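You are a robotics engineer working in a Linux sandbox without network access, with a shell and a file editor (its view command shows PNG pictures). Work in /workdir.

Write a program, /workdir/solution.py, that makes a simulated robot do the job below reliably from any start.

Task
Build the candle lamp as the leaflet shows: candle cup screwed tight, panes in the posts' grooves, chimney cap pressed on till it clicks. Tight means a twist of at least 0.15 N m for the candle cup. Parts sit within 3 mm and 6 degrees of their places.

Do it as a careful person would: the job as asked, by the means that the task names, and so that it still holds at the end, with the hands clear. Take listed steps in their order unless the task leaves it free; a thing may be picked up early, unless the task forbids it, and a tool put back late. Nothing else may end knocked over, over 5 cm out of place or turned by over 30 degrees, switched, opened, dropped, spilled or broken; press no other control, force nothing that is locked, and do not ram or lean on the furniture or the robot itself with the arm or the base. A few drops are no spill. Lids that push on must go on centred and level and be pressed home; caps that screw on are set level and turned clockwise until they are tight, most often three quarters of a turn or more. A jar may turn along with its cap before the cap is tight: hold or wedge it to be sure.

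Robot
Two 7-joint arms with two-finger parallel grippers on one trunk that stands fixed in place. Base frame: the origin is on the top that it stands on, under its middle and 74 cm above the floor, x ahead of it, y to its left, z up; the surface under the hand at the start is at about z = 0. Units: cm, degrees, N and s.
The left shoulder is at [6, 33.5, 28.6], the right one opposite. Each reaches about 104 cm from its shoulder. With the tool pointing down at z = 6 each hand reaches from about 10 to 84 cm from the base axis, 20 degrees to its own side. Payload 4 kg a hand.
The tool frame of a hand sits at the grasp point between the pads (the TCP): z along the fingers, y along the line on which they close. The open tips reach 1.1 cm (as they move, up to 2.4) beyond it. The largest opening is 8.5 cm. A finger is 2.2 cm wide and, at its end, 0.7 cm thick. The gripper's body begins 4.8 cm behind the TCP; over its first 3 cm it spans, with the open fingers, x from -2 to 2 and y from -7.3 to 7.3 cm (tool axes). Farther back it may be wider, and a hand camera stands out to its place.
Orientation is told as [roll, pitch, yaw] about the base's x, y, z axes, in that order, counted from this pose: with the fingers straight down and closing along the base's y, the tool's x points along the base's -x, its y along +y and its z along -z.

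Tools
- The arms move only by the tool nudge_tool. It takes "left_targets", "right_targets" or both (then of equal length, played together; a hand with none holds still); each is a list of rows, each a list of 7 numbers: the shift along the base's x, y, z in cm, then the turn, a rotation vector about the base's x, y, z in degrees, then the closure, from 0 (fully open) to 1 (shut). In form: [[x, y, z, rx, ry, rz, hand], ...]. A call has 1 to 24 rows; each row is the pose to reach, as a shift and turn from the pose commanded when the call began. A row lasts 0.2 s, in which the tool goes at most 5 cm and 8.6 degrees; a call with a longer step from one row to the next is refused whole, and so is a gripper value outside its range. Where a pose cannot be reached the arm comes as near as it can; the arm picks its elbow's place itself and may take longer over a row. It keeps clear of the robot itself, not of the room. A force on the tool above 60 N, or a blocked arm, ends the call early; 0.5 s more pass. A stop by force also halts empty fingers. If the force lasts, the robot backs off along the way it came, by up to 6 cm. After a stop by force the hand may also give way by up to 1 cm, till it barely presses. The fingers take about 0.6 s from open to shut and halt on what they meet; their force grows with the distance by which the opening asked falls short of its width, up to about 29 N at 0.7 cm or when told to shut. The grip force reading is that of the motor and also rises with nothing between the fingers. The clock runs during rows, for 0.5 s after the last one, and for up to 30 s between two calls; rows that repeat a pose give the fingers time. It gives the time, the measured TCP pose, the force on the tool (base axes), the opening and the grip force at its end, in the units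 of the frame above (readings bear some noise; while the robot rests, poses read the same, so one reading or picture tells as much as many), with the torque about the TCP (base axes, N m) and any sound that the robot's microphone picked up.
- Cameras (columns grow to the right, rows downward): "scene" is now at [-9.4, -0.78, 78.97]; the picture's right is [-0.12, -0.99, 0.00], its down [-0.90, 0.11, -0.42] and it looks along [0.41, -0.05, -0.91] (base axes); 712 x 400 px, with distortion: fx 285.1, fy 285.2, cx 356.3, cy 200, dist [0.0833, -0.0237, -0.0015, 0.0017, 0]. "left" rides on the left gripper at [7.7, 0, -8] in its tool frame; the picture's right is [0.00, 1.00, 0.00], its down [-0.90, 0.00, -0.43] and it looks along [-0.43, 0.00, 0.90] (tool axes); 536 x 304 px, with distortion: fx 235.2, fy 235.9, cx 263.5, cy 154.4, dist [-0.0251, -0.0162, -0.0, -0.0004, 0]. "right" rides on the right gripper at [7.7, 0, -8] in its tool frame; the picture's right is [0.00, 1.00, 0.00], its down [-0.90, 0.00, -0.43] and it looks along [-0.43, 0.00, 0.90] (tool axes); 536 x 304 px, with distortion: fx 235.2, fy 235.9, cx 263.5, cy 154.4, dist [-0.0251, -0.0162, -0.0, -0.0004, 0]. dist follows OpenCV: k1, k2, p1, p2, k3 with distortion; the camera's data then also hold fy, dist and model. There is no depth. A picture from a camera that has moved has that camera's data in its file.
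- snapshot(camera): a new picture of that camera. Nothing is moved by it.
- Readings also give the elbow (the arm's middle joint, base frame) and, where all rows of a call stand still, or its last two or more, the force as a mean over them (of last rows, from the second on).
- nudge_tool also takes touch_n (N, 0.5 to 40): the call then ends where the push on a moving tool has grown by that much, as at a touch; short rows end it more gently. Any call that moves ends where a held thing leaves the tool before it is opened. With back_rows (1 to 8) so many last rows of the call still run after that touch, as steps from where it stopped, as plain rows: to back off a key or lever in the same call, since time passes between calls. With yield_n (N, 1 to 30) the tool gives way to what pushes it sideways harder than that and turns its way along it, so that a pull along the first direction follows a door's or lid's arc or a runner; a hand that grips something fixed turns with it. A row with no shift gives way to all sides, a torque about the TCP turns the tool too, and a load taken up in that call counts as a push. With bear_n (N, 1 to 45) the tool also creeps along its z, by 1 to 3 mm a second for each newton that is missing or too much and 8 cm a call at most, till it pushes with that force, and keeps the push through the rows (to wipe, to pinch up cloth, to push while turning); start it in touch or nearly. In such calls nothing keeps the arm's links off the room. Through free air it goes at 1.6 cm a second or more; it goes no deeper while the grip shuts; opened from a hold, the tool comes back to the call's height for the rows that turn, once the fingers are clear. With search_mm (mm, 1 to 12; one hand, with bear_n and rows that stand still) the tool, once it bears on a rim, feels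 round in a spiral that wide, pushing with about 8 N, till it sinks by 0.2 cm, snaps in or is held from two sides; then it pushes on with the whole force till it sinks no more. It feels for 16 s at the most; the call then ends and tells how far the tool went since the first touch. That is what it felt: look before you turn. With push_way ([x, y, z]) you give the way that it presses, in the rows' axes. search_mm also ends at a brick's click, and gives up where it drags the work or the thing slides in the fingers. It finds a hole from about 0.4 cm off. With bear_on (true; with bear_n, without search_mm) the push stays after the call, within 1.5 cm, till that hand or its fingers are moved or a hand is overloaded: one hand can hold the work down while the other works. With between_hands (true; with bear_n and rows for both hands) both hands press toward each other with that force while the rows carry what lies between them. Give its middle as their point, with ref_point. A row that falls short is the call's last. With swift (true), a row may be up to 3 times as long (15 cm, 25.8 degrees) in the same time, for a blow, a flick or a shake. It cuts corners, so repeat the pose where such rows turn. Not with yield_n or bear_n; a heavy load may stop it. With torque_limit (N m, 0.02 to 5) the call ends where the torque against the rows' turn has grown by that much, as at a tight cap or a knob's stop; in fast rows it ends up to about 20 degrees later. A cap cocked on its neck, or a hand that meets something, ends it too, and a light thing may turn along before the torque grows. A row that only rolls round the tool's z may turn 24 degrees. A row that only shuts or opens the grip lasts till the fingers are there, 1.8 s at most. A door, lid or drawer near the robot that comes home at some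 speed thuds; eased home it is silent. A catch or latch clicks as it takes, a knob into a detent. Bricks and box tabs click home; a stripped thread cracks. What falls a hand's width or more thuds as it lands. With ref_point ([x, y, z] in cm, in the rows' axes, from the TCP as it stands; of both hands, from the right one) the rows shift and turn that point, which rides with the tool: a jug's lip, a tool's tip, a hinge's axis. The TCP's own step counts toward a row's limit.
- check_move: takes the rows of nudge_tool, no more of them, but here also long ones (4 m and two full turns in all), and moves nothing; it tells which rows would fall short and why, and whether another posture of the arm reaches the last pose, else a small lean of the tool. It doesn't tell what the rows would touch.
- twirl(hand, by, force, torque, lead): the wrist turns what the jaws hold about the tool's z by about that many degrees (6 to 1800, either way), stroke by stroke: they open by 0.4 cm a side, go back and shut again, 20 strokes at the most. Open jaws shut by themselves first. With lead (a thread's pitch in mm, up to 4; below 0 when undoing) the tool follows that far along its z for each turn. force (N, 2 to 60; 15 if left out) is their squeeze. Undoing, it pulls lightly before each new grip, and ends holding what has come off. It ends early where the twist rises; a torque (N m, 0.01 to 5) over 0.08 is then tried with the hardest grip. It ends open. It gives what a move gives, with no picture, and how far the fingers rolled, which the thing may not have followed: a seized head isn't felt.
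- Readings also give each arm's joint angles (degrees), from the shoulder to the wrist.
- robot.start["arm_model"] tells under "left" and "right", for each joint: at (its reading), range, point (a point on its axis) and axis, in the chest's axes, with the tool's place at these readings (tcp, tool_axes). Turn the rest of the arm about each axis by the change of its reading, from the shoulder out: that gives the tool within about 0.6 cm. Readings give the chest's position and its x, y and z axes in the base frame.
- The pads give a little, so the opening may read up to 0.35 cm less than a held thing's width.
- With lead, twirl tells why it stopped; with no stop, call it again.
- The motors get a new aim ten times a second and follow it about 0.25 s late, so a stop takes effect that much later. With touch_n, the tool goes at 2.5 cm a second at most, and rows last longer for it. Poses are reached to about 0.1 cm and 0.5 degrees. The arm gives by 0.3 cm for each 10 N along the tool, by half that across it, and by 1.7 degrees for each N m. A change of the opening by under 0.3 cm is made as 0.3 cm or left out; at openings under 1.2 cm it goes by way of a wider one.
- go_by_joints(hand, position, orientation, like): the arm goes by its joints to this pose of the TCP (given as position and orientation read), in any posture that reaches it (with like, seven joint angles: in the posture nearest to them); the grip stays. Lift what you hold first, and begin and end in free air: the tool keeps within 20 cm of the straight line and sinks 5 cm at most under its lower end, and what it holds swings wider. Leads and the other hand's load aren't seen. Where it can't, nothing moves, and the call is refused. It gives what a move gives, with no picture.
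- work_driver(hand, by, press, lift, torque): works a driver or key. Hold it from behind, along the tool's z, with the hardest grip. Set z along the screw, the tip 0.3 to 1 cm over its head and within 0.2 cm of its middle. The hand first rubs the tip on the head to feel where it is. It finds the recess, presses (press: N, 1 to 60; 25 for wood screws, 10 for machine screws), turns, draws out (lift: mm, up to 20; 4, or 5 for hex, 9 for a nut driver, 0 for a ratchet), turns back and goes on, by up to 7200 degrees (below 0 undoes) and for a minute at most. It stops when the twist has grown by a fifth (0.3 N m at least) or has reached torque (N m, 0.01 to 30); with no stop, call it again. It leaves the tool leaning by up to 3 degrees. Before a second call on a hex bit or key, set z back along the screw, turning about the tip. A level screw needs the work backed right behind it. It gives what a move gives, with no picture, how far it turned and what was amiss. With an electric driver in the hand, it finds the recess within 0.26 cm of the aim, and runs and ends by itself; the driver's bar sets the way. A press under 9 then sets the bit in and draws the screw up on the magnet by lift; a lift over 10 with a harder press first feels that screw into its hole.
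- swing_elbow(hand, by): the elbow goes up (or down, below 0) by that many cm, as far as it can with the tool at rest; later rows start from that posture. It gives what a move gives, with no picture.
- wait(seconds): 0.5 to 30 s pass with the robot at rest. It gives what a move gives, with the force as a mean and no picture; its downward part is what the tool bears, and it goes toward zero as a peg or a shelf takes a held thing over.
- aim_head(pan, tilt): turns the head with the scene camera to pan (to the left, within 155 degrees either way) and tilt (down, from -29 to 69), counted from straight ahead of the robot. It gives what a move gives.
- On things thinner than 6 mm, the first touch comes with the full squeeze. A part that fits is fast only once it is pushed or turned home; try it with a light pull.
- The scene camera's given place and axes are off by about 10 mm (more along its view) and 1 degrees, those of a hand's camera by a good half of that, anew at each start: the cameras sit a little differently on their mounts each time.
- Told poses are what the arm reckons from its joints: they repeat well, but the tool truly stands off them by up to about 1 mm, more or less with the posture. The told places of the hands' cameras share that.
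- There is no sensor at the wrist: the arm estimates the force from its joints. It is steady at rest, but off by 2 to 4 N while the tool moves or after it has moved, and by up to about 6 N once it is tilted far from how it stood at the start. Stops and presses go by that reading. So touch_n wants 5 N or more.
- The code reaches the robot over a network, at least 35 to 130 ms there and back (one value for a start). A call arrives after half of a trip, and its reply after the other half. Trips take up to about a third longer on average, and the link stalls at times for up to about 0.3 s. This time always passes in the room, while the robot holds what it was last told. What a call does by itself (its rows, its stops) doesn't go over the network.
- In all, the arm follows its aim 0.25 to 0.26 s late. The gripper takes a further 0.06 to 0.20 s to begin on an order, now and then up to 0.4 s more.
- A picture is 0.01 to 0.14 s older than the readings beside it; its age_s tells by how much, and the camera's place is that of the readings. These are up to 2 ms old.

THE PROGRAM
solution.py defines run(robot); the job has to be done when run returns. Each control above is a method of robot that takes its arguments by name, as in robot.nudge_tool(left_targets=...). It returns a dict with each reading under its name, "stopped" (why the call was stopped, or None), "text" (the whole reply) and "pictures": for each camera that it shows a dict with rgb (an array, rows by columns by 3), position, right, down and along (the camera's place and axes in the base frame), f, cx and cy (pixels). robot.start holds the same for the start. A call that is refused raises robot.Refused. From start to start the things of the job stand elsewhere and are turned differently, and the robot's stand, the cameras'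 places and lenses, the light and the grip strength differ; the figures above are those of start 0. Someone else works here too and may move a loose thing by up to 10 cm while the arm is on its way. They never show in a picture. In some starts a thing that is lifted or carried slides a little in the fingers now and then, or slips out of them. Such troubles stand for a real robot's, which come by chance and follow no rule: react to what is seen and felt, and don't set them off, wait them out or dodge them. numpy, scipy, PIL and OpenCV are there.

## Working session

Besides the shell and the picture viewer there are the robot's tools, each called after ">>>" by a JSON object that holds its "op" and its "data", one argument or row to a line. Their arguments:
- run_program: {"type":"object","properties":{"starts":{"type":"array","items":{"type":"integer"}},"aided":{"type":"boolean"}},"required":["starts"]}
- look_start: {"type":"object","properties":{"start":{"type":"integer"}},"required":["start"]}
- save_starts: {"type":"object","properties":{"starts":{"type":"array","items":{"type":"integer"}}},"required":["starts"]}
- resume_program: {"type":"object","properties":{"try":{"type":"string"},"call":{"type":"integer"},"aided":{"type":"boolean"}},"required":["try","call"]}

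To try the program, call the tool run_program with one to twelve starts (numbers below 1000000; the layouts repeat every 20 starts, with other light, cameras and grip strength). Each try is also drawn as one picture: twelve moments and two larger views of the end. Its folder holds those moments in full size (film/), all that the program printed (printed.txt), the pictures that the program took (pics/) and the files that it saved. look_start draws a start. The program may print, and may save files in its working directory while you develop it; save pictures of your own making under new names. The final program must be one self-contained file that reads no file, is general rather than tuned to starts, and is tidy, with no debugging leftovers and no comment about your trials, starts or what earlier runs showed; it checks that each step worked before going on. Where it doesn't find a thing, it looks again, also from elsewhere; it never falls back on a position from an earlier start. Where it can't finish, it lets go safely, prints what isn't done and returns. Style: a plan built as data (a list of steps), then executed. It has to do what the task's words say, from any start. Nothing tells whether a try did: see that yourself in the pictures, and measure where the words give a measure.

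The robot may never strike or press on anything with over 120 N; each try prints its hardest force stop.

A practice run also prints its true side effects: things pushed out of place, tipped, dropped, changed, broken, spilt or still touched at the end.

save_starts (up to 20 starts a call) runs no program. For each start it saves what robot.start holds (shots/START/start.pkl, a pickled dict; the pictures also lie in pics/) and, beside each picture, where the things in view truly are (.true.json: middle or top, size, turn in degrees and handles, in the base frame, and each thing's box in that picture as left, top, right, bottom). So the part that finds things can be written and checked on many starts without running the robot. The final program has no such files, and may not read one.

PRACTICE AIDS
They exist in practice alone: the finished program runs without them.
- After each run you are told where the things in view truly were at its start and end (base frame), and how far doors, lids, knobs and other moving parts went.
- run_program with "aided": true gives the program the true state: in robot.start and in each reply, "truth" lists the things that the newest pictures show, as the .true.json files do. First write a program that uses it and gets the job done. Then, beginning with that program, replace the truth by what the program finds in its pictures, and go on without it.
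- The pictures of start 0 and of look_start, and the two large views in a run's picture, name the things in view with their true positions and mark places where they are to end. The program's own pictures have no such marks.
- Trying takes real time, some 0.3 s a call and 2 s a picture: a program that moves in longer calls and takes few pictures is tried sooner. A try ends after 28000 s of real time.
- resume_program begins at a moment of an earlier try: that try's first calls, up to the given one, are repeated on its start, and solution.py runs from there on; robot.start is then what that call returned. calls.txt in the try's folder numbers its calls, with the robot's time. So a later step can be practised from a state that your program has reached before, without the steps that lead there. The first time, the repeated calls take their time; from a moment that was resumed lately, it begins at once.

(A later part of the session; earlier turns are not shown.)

View /tmp/z.png

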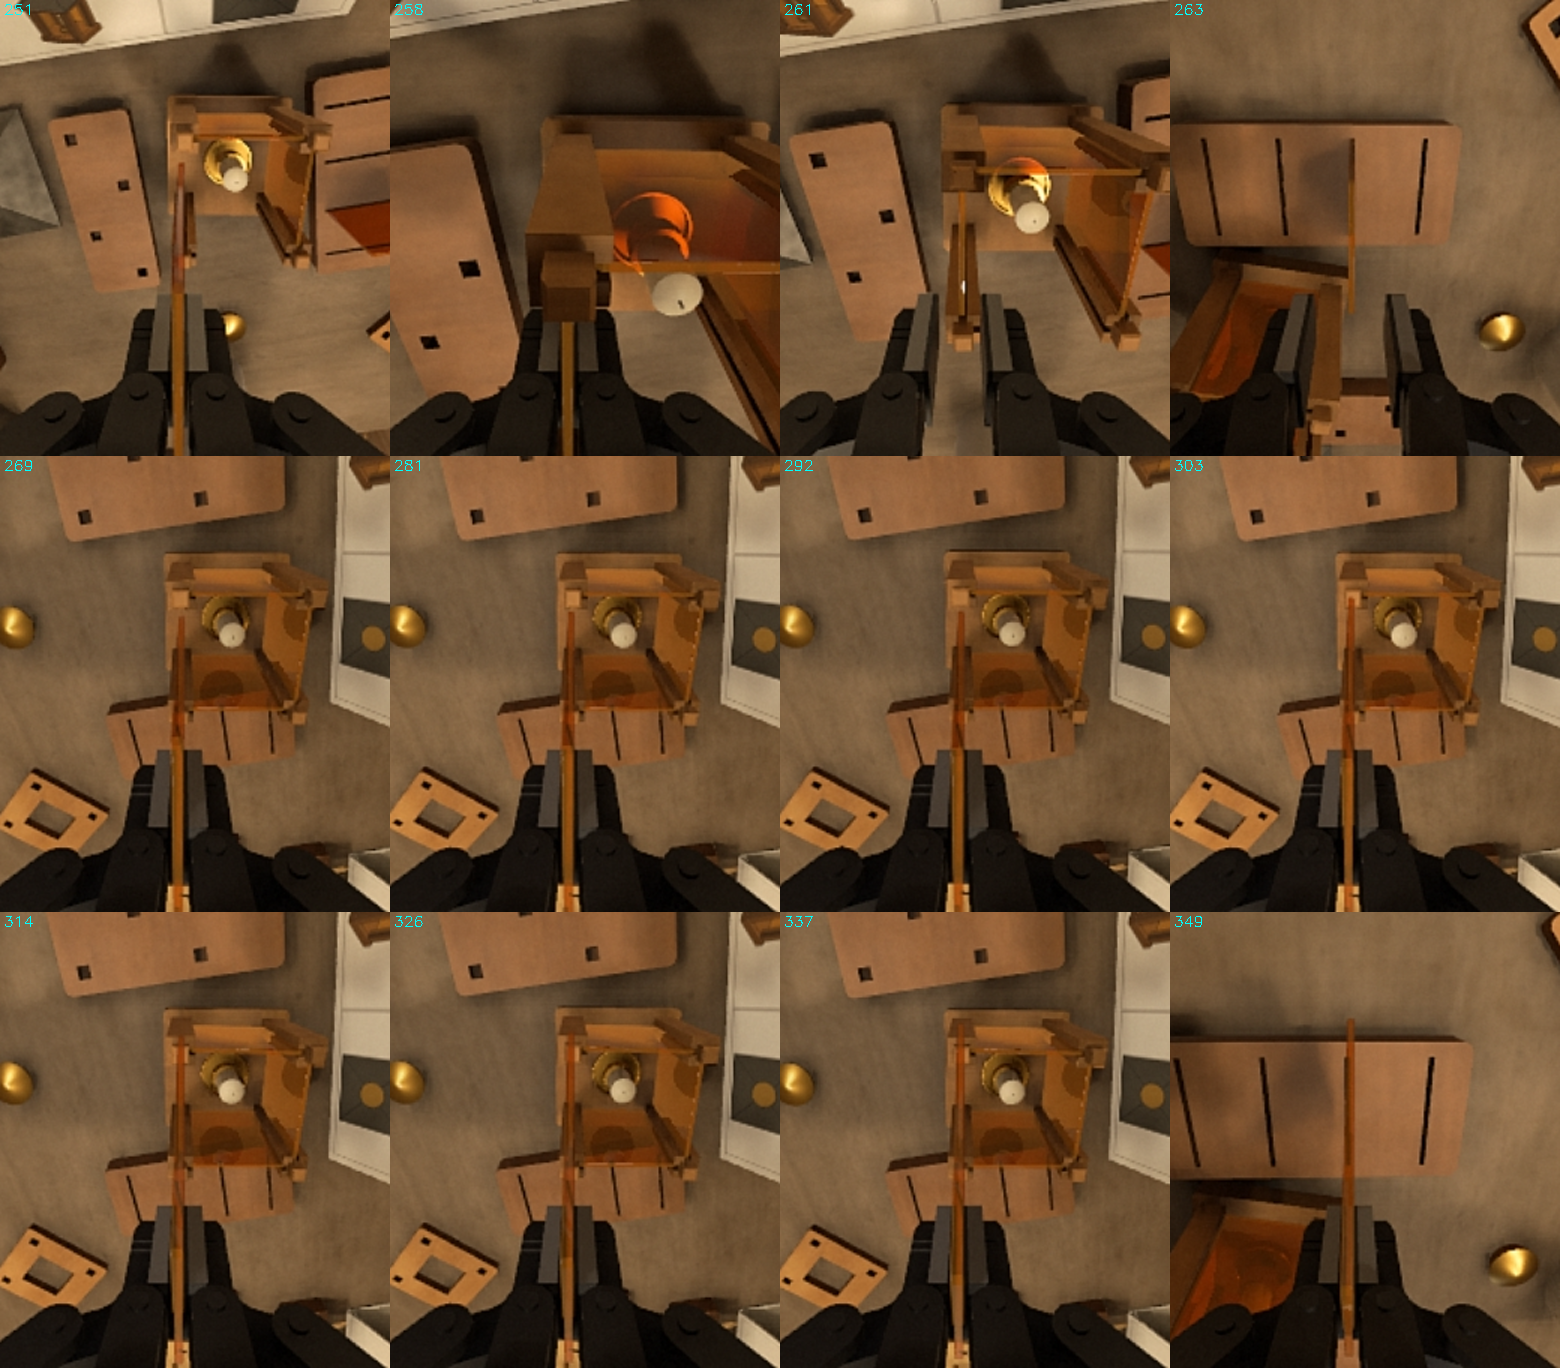

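```bash
cd /workdir && wc -l src/* && cat src/g_choose* src/h_skills*
```

```text
   72 src/a_geom.py
  122 src/b1_shapes.py
  188 src/b2_view.py
  167 src/c_arm.py
  153 src/d_space.py
  171 src/e_find.py
  113 src/f_bench.py
  119 src/g_choose.py
  420 src/h_skills.py
 1525 total


# ---------------------------------------------------------------- choosing arm and grasp

@dataclass
class Handling:
    """How one kind of part is gripped and put in."""
    width: float            # across the fingers
    height: float           # of the pinch above the part's bottom
    depth: float            # from the pinch to the finger tips
    spots: list             # x, y and yaw of the pinch on the part
    turns: list             # the turns about its seat in which the part fits
    entry: float            # how far above its seat it can first be blocked
    peek: tuple             # from there, the tool's step aside and up for a look at the seat
    room: float = 2.4       # by how much the fingers open wider than the part
    catch: float = 0.35     # how far below the entry it is surely on its way in
    scatter: tuple = (0.13, 0.08)       # how far the aim at the seat may be off, along and across the fingers


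ANY = list(range(0, 360, 20))
QUARTERS = [0, 90, 180, 270]
ROUND = [(0, 0, yaw) for yaw in ANY]
BARS = [(x, y, yaw + back) for x, y, yaw in [(0, 4.15, 0), (0, -4.15, 0), (4.15, 0, 90), (-4.15, 0, 90)]
        for back in (0, 180)]
HANDLING = {
    'dish': Handling(4.4, 0.85, 0.7, ROUND, ANY, 1.3, (0, 3)),
    'cup': Handling(2.7, 2.3, 1.0, ROUND, ANY, 0.8, (0, 3)),
    'candle': Handling(2.0, 3.3, 1.6, ROUND, ANY, 1.3, (0, 3)),
    'post': Handling(1.8, 10.8, 1.9, [(0, 0, yaw) for yaw in QUARTERS], [0], 1.1, (0, 3.2)),
    'pane': Handling(0.3, 9.4, 1.9, [(0, 0, 0), (0, 0, 180)], [0, 180], 12.6, (0, 3.2), 2.2, 9.0, (0.08, 0.07)),
    'frame': Handling(3.1, 0.85, 0.7, BARS, QUARTERS, 1.1, (-10, 2), 1.8),
    'roof': Handling(3.0, 5.3, 1.2, ROUND, QUARTERS, 0.8, (12, 2)),
    'cap': Handling(4.38, 1.25, 1.05, ROUND, ANY, 1.0, (0, 4)),
}
LEANS = [0, -8, 8, -16, 16, -24, 24, -32, 32, -40]
STROKE_STEP = 8.0
BACK = pose(z=-8)           # from a grasp to the pose from which the part is looked at


def grasps(kind, lean):
    """The tool's poses in the part's frame; the finger tips stay clear of what the part stands on."""
    how, slant = HANDLING[kind], np.radians(abs(lean))
    edge = min(0.6, abs(lean) / 40) if how.height < 2 else 0.0
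    depth = min(how.depth, (how.height - 0.15 - (1.1 - edge) * np.sin(slant)) / np.cos(slant))
    x, y, yaw = np.array(how.spots, float).T
    return pose(x, y, how.height, yaw, lean) @ DOWN @ pose(np.sign(lean) * edge, 0, depth - tip_length(how.width))


def peek_pose(how, seat, tool):
    """Where the tool looks at the seat from; it steps aside if the part would hide the seat."""
    aside, up = how.peek
    toward_part = np.sign((inv(tool) @ seat)[..., 1, 3] + 0.5)
    return shifted(tool @ pose(y=abs(aside) * toward_part), dz=how.entry + up)


def strain(arm, space, opening, poses):
    """How bad it is for the arm to be in all of these poses, one after the other."""
    poses = np.array(poses)
    slack = slack_of(arm.side, poses).min(0)
    gap = space.clearance(poses, hand_balls(opening), table=False).min(0)
    again = sum((norm((poses - T)[..., :3, 3]) < 3) & (norm((poses - T)[..., :3, :3]).max(-1) < 0.4)
                for T in arm.failures + [pose(z=-99)]).max(0)
    stretch = (norm(poses[0][..., :2, 3] - SHOULDER[arm.side][:2]) - 62).clip(0) / 15
    return 4 * again + stretch + (1 - slack) + 30 * (slack < 0) + 1.5 * (1.5 - gap).clip(0) + 10 * (0.2 - gap).clip(0)


@dataclass
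class Choice:
    cost: float
    arm: Arm = None
    grasp: np.ndarray = None        # the tool in the part's frame
    turn: np.ndarray = None         # the part in its seat's frame


def choose(bench, part, seat, space, seat_space):
    """The arm, grasp and turn with which the part is best taken from where it is to this seat."""
    how, best = HANDLING[part.kind], Choice(np.inf)
    turns = pose(yaw=np.array(how.turns, float))
    for lean in LEANS:
        if abs(lean) / 10 > best.cost:
            break
        tools = grasps(part.kind, lean)
        picks, puts = part.at @ tools, seat @ turns[:, None] @ tools
        peeks = peek_pose(how, seat, puts)
        extra = abs(lean) / 10 + 4 * (1.0 - seat_space.clearance(peeks @ inv(tools), part.shape.balls)).clip(0)
        for arm in bench.arms:
            cost = (extra + strain(arm, space, how.width + how.room, [picks, picks @ BACK, shifted(picks, dz=3), shifted(picks, dz=9)])
                    + strain(arm, seat_space, how.width + 1.2, [puts, puts @ BACK, peeks, shifted(puts, dz=how.entry + 1)]))
            turn, grasp = np.unravel_index(cost.argmin(), cost.shape)
            if cost.min() < best.cost:
                best = Choice(cost.min(), arm, tools[grasp], turns[turn])
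    return best


def choose_stroke(bench, cup):
    """The arm, and its tool poses in the cup's frame from the start of a clockwise stroke to its end."""
    space, best = bench.space([cup, cup.parent] + bench.all_of('dish')), (np.inf, None, None)
    for lean in LEANS:
        tools = pose(yaw=np.arange(720, -1, -STROKE_STEP)) @ grasps('cup', lean)[0]
        for arm in bench.arms:
            costs = strain(arm, space, 3.8, [cup.at @ tools, cup.at @ tools @ BACK, shifted(cup.at @ tools, dz=12)])
            costs[1:] += 30 * (np.abs(np.diff(posture(arm.side, cup.at @ tools)[0][:, 6])) > 90)
            for rows in (22, 16, 11, 7):
                worst = np.lib.stride_tricks.sliding_window_view(costs, rows).max(1)
                cost = worst.min() + abs(lean) / 10 + (22 - rows) / 10
                if cost < best[0]:
                    best = (cost, arm, tools[worst.argmin():][:rows])
    return best[1:]


def choose_press(bench, cap):
    """The arm, and its tool pose in the cap's frame, with which the shut finger tips rest on the cap's peak."""
    leans, yaws = np.meshgrid(LEANS[:5], ANY)
    tools = pose(0, 0, 2.15, yaws.ravel(), leans.ravel()) @ DOWN @ pose(z=-tip_length(0))
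    space = bench.space([cap, cap.parent])
    costs = np.array([np.abs(leans.ravel()) / 5 + strain(arm, space, 0, [cap.at @ tools, cap.at @ tools @ BACK])
                      + norm((cap.at @ tools - arm.aim)[:, :3]).sum(-1) / 100 for arm in bench.arms])
    which, tool = np.unravel_index(costs.argmin(), costs.shape)
    return bench.arms[which], tools[tool]


# ---------------------------------------------------------------- taking and placing

def root_of(part):
    return root_of(part.parent) if isinstance(part.parent, Part) else part


def still_there(bench, view, part, least=0.36):
    """Refines the pose of a part that stands on the table. False if the view should show it there and does not."""
    old = part.local
    if sum(len(view.visible_edges(thing, bench.things)) for thing in bench.things if thing.rides_on(part)) < 8:
        return True
    turns = [0, -11, 11, -22, 22, -33, 33, 45] if part is bench.foot and least > 0.3 else [0]
    share = fit_from(pose(yaw=turns), view, bench.things, part, on_table(part.kind, 0.35), enough=0.58)
    print('   sight', part.kind, round(share,2), unpose(inv(old)@part.local)[[0,1,3]]) #DEV
    there = share > (0.2 if part is bench.just_found else least)
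    part.local, bench.just_found = part.local if there else old, None
    return there


def approach(bench, arm, part, tool):
    """Brings the hand up to this pose in the part's frame, looking on the way whether the part is still there."""
    bench.go(arm, part.at @ tool @ BACK)
    view = arm.look()
    if not still_there(bench, view, root_of(part)):
        bench.find_again(root_of(part))
        raise Trouble('the %s has moved' % part.kind)
    if part.kind == 'post' and turn_post([view], bench.things, part):
        raise Trouble('the grooves face another way')
    arm.move(part.at @ tool, step=1.0, settle=1, touch_n=12)
    if norm((arm.at - part.at @ tool)[:3, 3]) > 0.4:
        arm.failures.append(part.at @ tool)
        arm.move(part.at @ tool @ BACK)
        raise Trouble('the hand does not get to the %s' % part.kind)


def close_on(arm, kind):
    """Shuts the fingers; if they do not meet such a part, opens them again and draws back."""
    how, opening = HANDLING[kind], arm.opening
    arm.grip(0.0)
    print('   grip', arm.width) #DEV
    if abs(arm.width - how.width) > min(0.4, how.width / 2):
        arm.grip(opening)
        arm.move(arm.aim @ BACK)
        raise Trouble('the fingers miss the %s' % kind)


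def take(bench, part, choice):
    """Grips the part, measures how it sits in the fingers and lifts it free."""
    arm, how = choice.arm, HANDLING[part.kind]
    arm.opening = how.width + how.room
    approach(bench, arm, part, choice.grasp)
    close_on(arm, part.kind)
    x, _, z, _, pitch, _ = unpose(inv(arm.at) @ part.at @ choice.grasp)
    gripped = arm.at @ pose(x, 0, z, pitch=pitch)
    pinch = Part('pinch', inv(arm.at) @ pose(*gripped[:3, 3], unpose(arm.at @ DOWN)[3]), arm)
    part.parent, part.local = pinch, inv(pinch.at) @ gripped @ inv(choice.grasp)
    arm.held, arm.pinch = part, pinch.local
    if part.kind not in ('candle', 'post', 'pane'):     # those are seen end on
        old = pinch.local #DEV
        share = fit([arm.look()], bench.things, {pinch: [0.08, 0.02, 0, 0, 0, 0]})
        print('   held', round(share,2), unpose(inv(old)@pinch.local)[[0,1]]) #DEV
    if arm.rise(3.0, step=1.0):
        arm.failures.append(arm.aim)
        raise Trouble('the %s does not come up' % part.kind)


def check_grip(bench, arm, view):
    """Follows the held part where the view shows that it has turned, slid or tipped in the fingers."""
    part, pinch = arm.held, arm.held.parent
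    if arm.width < 0.5 * HANDLING[part.kind].width:
        raise Slipped('the %s slipped out' % part.kind)
    old = part.at; share = loose = 0 #DEV
    if part.kind == 'post':
        pinch.local = arm.pinch
        share = ( #DEV
        fit_from(pose(z=[0, -0.7, 0.7, -1.4, 1.4, -2.1, -2.8]), view, bench.things, pinch, [0, 0.03, 0.25, 0, 0.4, 0],
                 lead=0.08, parts=[Part('post ends', np.eye(4), part)])
        ) #DEV
    elif part.kind == 'pane':
        share = ( #DEV
        fit([view], bench.things, {pinch: [0, 0.05, 0, 0, 0, 0.3]})
        ) #DEV
    else:
        if part.kind == 'roof':
            fit([view], bench.things, {part: [0, 0, 0, 2.5, 0, 0]})
        firm = pinch.local
        share = fit([view], bench.things, {pinch: [0.02, 0.03, 0.03, 0.2, 0.1, 0.2]}, search=False)
        pinch.local = firm
        loose = fit_from(pose(z=[-0.4, -1.3, -2.2]), view, bench.things, pinch, [0.1, 0.03, 0.45, 1, 2, 1], lead=0.05)
        if loose < max(0.55, share + 0.12):
            pinch.local = firm
    print('   in hand', part.kind, round(share,2), round(loose,2), (part.at-old)[:3,3], tilt_of(inv(old)@part.at).round(1)) #DEV


def posts_upright(bench, view):
    """False if the view shows a post on the foot leaning, as it does when a pane has missed its groove."""
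    for post in bench.all_of('post'):
        ends = Part('post ends', post.at)
        if post.parent is bench.foot and len(view.visible_edges(ends, bench.things)) > 60:
            fit_from(pose(pitch=[0, -3, -6, -3, 0, 0], roll=[0, 0, 0, 3, 3, 6]), view, bench.things, ends,
                     [0.03, 0.03, 0, 0.5, 0.7, 0.7], lead=0.08)
            if tilt_of(ends.at) > 2.8:
                print('   leaning post', unpose(inv(post.at) @ ends.at)) #DEV
                return False
    return True


def lower(arm, tool, low, step=0.13, touches=(6, 7, 9)):
    """Goes down the upright through the tool pose to this height over it. False if it meets something first.

    A touch may be a mere error of the force reading, so each is tried with one more small step.
    """
    for touch in touches:
        ended = arm.move(shifted(tool, dz=low), step=step, touch_n=touch)
        if ended != 'touch' or len(touches) == 1:
            return ended is None
        height = arm.at[2, 3] - tool[2, 3]
        arm.play([shifted(tool, dz=height - 0.15)])
        if arm.at[2, 3] - tool[2, 3] > height - 0.09:
            break
    return False


def poke(arm, tool, how, start):
    """Lowers the held part from this height toward the tool pose that seats it. Gives the height where it stops."""
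    climb = between(arm.aim, shifted(arm.aim, dz=max(0.0, tool[2, 3] + start - arm.aim[2, 3])), 1.5)
    arm.play(climb + climb[-1:] + between(climb[-1], shifted(tool, dz=start), 2.5))
    if how.entry < 5 or lower(arm, tool, how.entry - 1.7, touches=[6]) and lower(arm, tool, 1.8, 0.45):
        lower(arm, tool, -0.7)
    print('   poke', (arm.at-tool)[:3,3], arm.force) #DEV
    return arm.at[2, 3] - tool[2, 3]


def likeliest_spot(misses, axes):
    """Where the seat most likely is, given the x, y and height at which pokes were blocked.

    axes turns a spot into multiples of the expected scatter. A seat may have a lead-in, on which a poke that
    nearly meets it ends a little lower.
    """
    spots = np.stack(np.meshgrid(*[np.linspace(-0.5, 0.5, 51)] * 2), -1).reshape(-1, 2)
    chance = (1 + norm(spots @ axes) ** 2) ** -2
    if misses:
        misses = np.array(misses)
        gaps = norm(spots[:, None] - misses[:, :2])
        rims = misses[:, 2] + np.array([0, 0.11])[:, None, None] * np.clip((0.18 - gaps) / 0.09, 0, 1)
        uneven = rims - np.median(rims, -1, keepdims=True)
        chance *= (1 - 0.8 * np.exp(-(gaps / 0.07) ** 4)).prod(-1)
        chance *= (0.1 + np.exp(-(uneven / 0.04) ** 2)).prod(-1).sum(0)
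    return spots[cv2.GaussianBlur(chance.reshape(51, 51), (0, 0), 2.5).argmax()]


def feel_in(arm, tool, how, misses):
    """Pokes at, and then around, the tool pose that should seat the held part; yields whether it is down.

    The part may have slid down in the fingers, so a poke is in if it ends clearly deeper than the seat's rim
    should be, or than another poke has ended.
    """
    bottom, axes = (inv(arm.at) @ arm.held.at)[:, 3], arm.held.parent.at[:2, :2] / how.scatter
    rim, start, aims, lags = how.entry, how.entry + how.peek[1], {}, [np.zeros(2)]
    while True:
        if aims and min(aims) < rim - how.catch:
            aim, start = aims.pop(min(aims)), rim + 0.5
        else:
            aim = likeliest_spot(misses, axes) - np.mean(lags, 0)
        height = poke(arm, shifted(tool, *aim), how, start)
        got = ((arm.at - tool) @ bottom)[:2]
        print('     aim', aim, 'got', got) #DEV
        misses.append([*got, height])
        down = -0.55 < height < rim - how.catch
        if down and height > rim - how.entry + 0.15 and arm.held.kind != 'pane':
            arm.rise(-0.5 - height, step=0.2, touch_n=11)
            print('   push', (arm.at-tool)[:3,3], arm.force) #DEV
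        yield down
        lags.append(got - aim)
        aims[height], rim = aim, max(rim, height)
        start = rim + min(how.entry, 1.2) + 0.2


def looks_down(bench, arm, base, seat):
    """Whether the picture agrees that the held part is in this seat on a base that has stayed in its place."""
    part, view, before = arm.held, arm.look(), base.local
    if not still_there(bench, view, base, 0.28) or norm((base.at - before)[:2, 3]) > 0.5:
        return False
    base.local = before
    if part.kind == 'post':
        check_grip(bench, arm, view)
        print('   above seat', (part.at - base.at @ seat)[:3, 3]) #DEV
        return (part.at - base.at @ seat)[2, 3] < 0.55
    return part.kind != 'pane' or base is not bench.foot or posts_upright(bench, view)


def put(bench, arm, base, seat, how):
    """Carries the held part over this seat on the base and feels it in, looking again after every few pokes."""
    part, root, aimed, pokes, misses = arm.held, root_of(base), None, None, []

    def tool():
        return base.at @ seat @ inv(inv(arm.at) @ part.at)

    for look in range(7):
        bench.go(arm, peek_pose(how, base.at @ seat, tool()))
        view = arm.look()
        if not still_there(bench, view, root):
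            bench.find_again(root)
            misses.clear()
            continue
        check_grip(bench, arm, view)
        if look == 4 or aimed is not None and norm((tool() - aimed)[:2, 3]) > 0.25:
            aimed, misses = None, []
        if aimed is None or abs((tool() - aimed)[2, 3]) > 0.25:
            aimed = tool()
            pokes = feel_in(arm, aimed, how, misses)
        if any(islice(pokes, 4)) and (base is not root or looks_down(bench, arm, base, seat)):
            return
        arm.rise(tool()[2, 3] + how.entry + 2.5 - arm.aim[2, 3], step=1.5)
    arm.failures.append(tool())
    raise Trouble('the %s does not go in' % part.kind)


def let_go(arm, parent, local):
    """Opens the fingers on a part that now has this place, and draws back."""
    part, arm.held = arm.held, None
    part.parent, part.local = parent, local
    arm.grip(HANDLING[part.kind].width + 1.2)
    arm.move(arm.aim @ BACK, step=2.5)


def put_back(bench, arm, parent, local):
    """Returns the held part to where it came from; failing that, sets it down below the hand."""
    how = HANDLING[arm.held.kind]
    with suppress(Trouble):
        if parent is None:
            bench.go(arm, shifted(local @ inv(inv(arm.at) @ arm.held.at), dz=3))
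        else:
            put(bench, arm, parent, local, replace(how, entry=1.4, catch=0.5) if parent.kind in RACKED else how)
    with suppress(Slipped):
        if arm.width > how.width / 2:
            arm.rise(-arm.held.at[2, 3] - 0.3, step=0.3, touch_n=5)
    let_go(arm, parent, local)


def shows_seated(bench, arm, part):
    """Whether the hand's camera shows the part in its seat."""
    view, seat = arm.look(), part.local
    fit([view], bench.things, {bench.foot: on_table('foot', 0.2)})
    square = part.kind in ('frame', 'roof')
    share = fit([view], bench.things, {part: [0.15, 0.15, 0.4, 1.5, 3, 3] if square else [0.15] * 3 + [0, 1.5, 1.5]})
    off = inv(seat) @ part.local
    print('   placed', round(share,2), unpose(off)) #DEV
    off[2, 3] = max(off[2, 3], 0.0)         # nothing can lie under its seat
    seated = share > 0.3 and norm(off[:3, 3]) < (0.35 if square else 0.6) and tilt_of(off) < (3 if square else 8)
    part.local = seat @ pose(*off[:2, 3], 0, unpose(off)[3]) if square and seated else seat
    return seated and (part.kind != 'pane' or posts_upright(bench, view))


# ---------------------------------------------------------------- the steps

FREE_THREAD = 1030.0        # the cup runs freely for nearly three turns


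def allot(bench, steps):
    """The part and the choice of grasp for the first of these steps, such that the like steps after it stay easy."""
    parts = bench.all_of(steps[0].kind)
    loose = [part for part in parts if part is bench.doubted] or [part for part in parts if not part.rides_on(bench.foot)]
    like = [step for step in steps if step.kind == steps[0].kind and step.action is place][:len(loose)]
    base = bench.all_of(steps[0].base)[0]
    under = [thing for thing in bench.things if thing.rides_on(bench.foot) and thing.kind in ('foot', 'dish', base.kind)]
    spaces = [(bench.space([part] + under * (part is bench.doubted)), bench.space([part] + under)) for part in loose]
    choices = [[choose(bench, part, base.at @ step.seat, *both) for part, both in zip(loose, spaces)] for step in like]
    column = linear_sum_assignment([[choice.cost for choice in row] for row in choices])[1][0]
    return loose[column], choices[0][column]


def place(bench, steps):
    """Takes a part and puts it in its seat. One that feels in but does not look it is lifted and seated once more."""
    part, choice = allot(bench, steps)
    arm, base, seat = choice.arm, bench.all_of(steps[0].base)[0], steps[0].seat @ choice.turn
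    print(steps[0].words, arm.side, round(choice.cost,1), unpose(part.at@choice.grasp@DOWN), bench.robot.last['t']) #DEV
    home = part.parent, part.local
    for hand in bench.arms:
        hand.sounds = []
    try:
        take(bench, part, choice)
        put(bench, arm, base, seat, HANDLING[part.kind])
    except Slipped:
        let_go(arm, *home)
        arm.look() #DEV
        raise
    except Trouble as trouble:
        if arm.held:
            print('   putting back:', trouble) #DEV
            put_back(bench, arm, *home)
        raise
    let_go(arm, base, seat)
    bench.doubted = None if shows_seated(bench, arm, part) or part is bench.doubted else part
    if bench.doubted:
        raise Trouble('the %s does not look seated' % part.kind)


def wind(bench, arm, stroke):
    """One quick stroke down the free part of the thread, bearing on the cup so that the foot stays put."""
    stroke = stroke[:2 + int((FREE_THREAD - bench.wound) / STROKE_STEP)]
    arm.play(shifted(stroke[1:], dz=-0.3), torque_limit=0.5)
    bench.wound += STROKE_STEP * max(1, row_reached(arm, stroke))
    return False


def tighten(bench, arm, stroke):
    """One slow stroke, bearing down harder and harder. True if it ends with the cup tight.

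    The cup is tight when the wrist feels a twist well over what is asked, or when it holds against all that the
    grip can give: its facets then force the fingers apart.
    """
    narrowest, twist = arm.width, arm.twist
    for row, tool in enumerate(stroke[1:10]):
        arm.play([shifted(tool, dz=-0.3 - 0.06 * row)])
        narrowest = min(narrowest, arm.width)
        if arm.width - narrowest > 0.055 or arm.twist - twist > 0.4:
            return True
    return False


def row_reached(arm, stroke):
    return norm((stroke - arm.aim)[:, :3, :3].reshape(-1, 9)).argmin()


def screw_tight(bench, steps):
    """Turns the cup clockwise in strokes until three in a row find it tight."""
    cup = bench.all_of('cup')[0]
    arm, stroke = choose_stroke(bench, cup)
    print('screw', arm.side, len(stroke), unpose(cup.at@stroke[0]@DOWN), bench.robot.last['t']) #DEV
    arm.opening = 3.8
    approach(bench, arm, cup, stroke[0])
    stroke, tight = cup.at @ stroke, []
    while sum(tight[-3:]) < 3 and len(tight) < FREE_THREAD / STROKE_STEP / len(stroke) + 16:
        if tight:
            arm.play(stroke[row_reached(arm, stroke)::-1])
            arm.raise_elbow()
        close_on(arm, 'cup')
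        tight.append((wind if bench.wound < FREE_THREAD else tighten)(bench, arm, stroke))
        print('   stroke', bench.wound, tight[-1], arm.force, arm.width, (arm.at-stroke[0])[2,3].round(2)) #DEV
        arm.grip(3.8)
    arm.move(arm.aim @ BACK, step=2.5)
    cup.local = pose(z=2.2)
    if not still_there(bench, arm.look(), bench.foot):
        bench.find_again(bench.foot)
    if sum(tight[-3:]) < 3:
        raise Trouble('the cup does not get tight')


def press_home(bench, steps):
    """Presses on the cap with the shut finger tips, harder and harder, until it is heard to click."""
    cap = bench.all_of('cap')[0]
    if bench.clicked():
        return
    arm, tool = choose_press(bench, cap)
    print('press cap', arm.side, unpose(cap.at@tool@DOWN), bench.robot.last['t']) #DEV
    arm.opening = 0.0
    approach(bench, arm, cap, shifted(tool, dz=1.2))
    for push, step in ((10, 0.2), (18, 0.2), (26, 0.2), (34, 0.2), (40, 0.2), (40, 0.4)):
        if not bench.clicked():
            arm.move(shifted(cap.at @ tool, dz=-3.5), step=step, touch_n=push)
            print('   cap', push, (arm.at-cap.at@tool)[:3,3], arm.force) #DEV
    arm.rise(7, step=2.5)
    if not bench.clicked():
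        raise Trouble('the cap does not click')


# ---------------------------------------------------------------- the plan

@dataclass
class Step:
    words: str
    action: object
    kind: str                   # of the part
    base: str = None            # the kind of part that it goes on
    seat: np.ndarray = None     # its place on that


PLAN = [
    Step('drip dish over the stud', place, 'dish', 'foot', pose(z=2.0)),
    Step('candle cup on the stud', place, 'cup', 'foot', pose(z=2.5)),
    Step('candle cup screwed tight', screw_tight, 'cup'),
    Step('candle in the cup', place, 'candle', 'cup', pose(z=1.6)),
    *[Step('post %d in the foot' % (n + 1), place, 'post', 'foot', pose(*CORNERS[n], 0.9, 90 * n)) for n in range(4)],
    *[Step('pane %d in the grooves' % (n + 1), place, 'pane', 'foot', pose(yaw=90 * n) @ pose(0, -4.1, 2.0))
      for n in range(4)],
    Step('top frame on the posts', place, 'frame', 'foot', pose(z=13.5)),
    Step('roof on the frame', place, 'roof', 'frame', pose(z=0.4)),
    Step('chimney cap on the roof', place, 'cap', 'roof', pose(z=5.6)),
    Step('chimney cap pressed till it clicks', press_home, 'cap'),
]


def carry_out(bench, steps):
    """Does the first of these steps, starting it over if it goes wrong."""
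    bench.robot.tag = steps[0].words #DEV
    for tries_left in range(6, -1, -1):
        try:
            return steps[0].action(bench, steps)
        except Trouble as trouble:
            print('   retry:', trouble) #DEV
            if not tries_left:
                raise


def run(robot):
    robot = Recorder(robot) #DEV
    bench, done = Bench(robot), 0
    try:
        bench.survey()
        for done in range(len(PLAN)):
            carry_out(bench, PLAN[done:])
        print('The lamp is built.')
    except (Trouble, robot.Refused) as trouble:
        print('Stopped: %s. Not done: %s.' % (trouble, '; '.join(step.words for step in PLAN[done:])))
    finally: robot.save() #DEV
    for arm in bench.arms:
        arm.rise(max(0.0, 36 - arm.aim[2, 3]))
```

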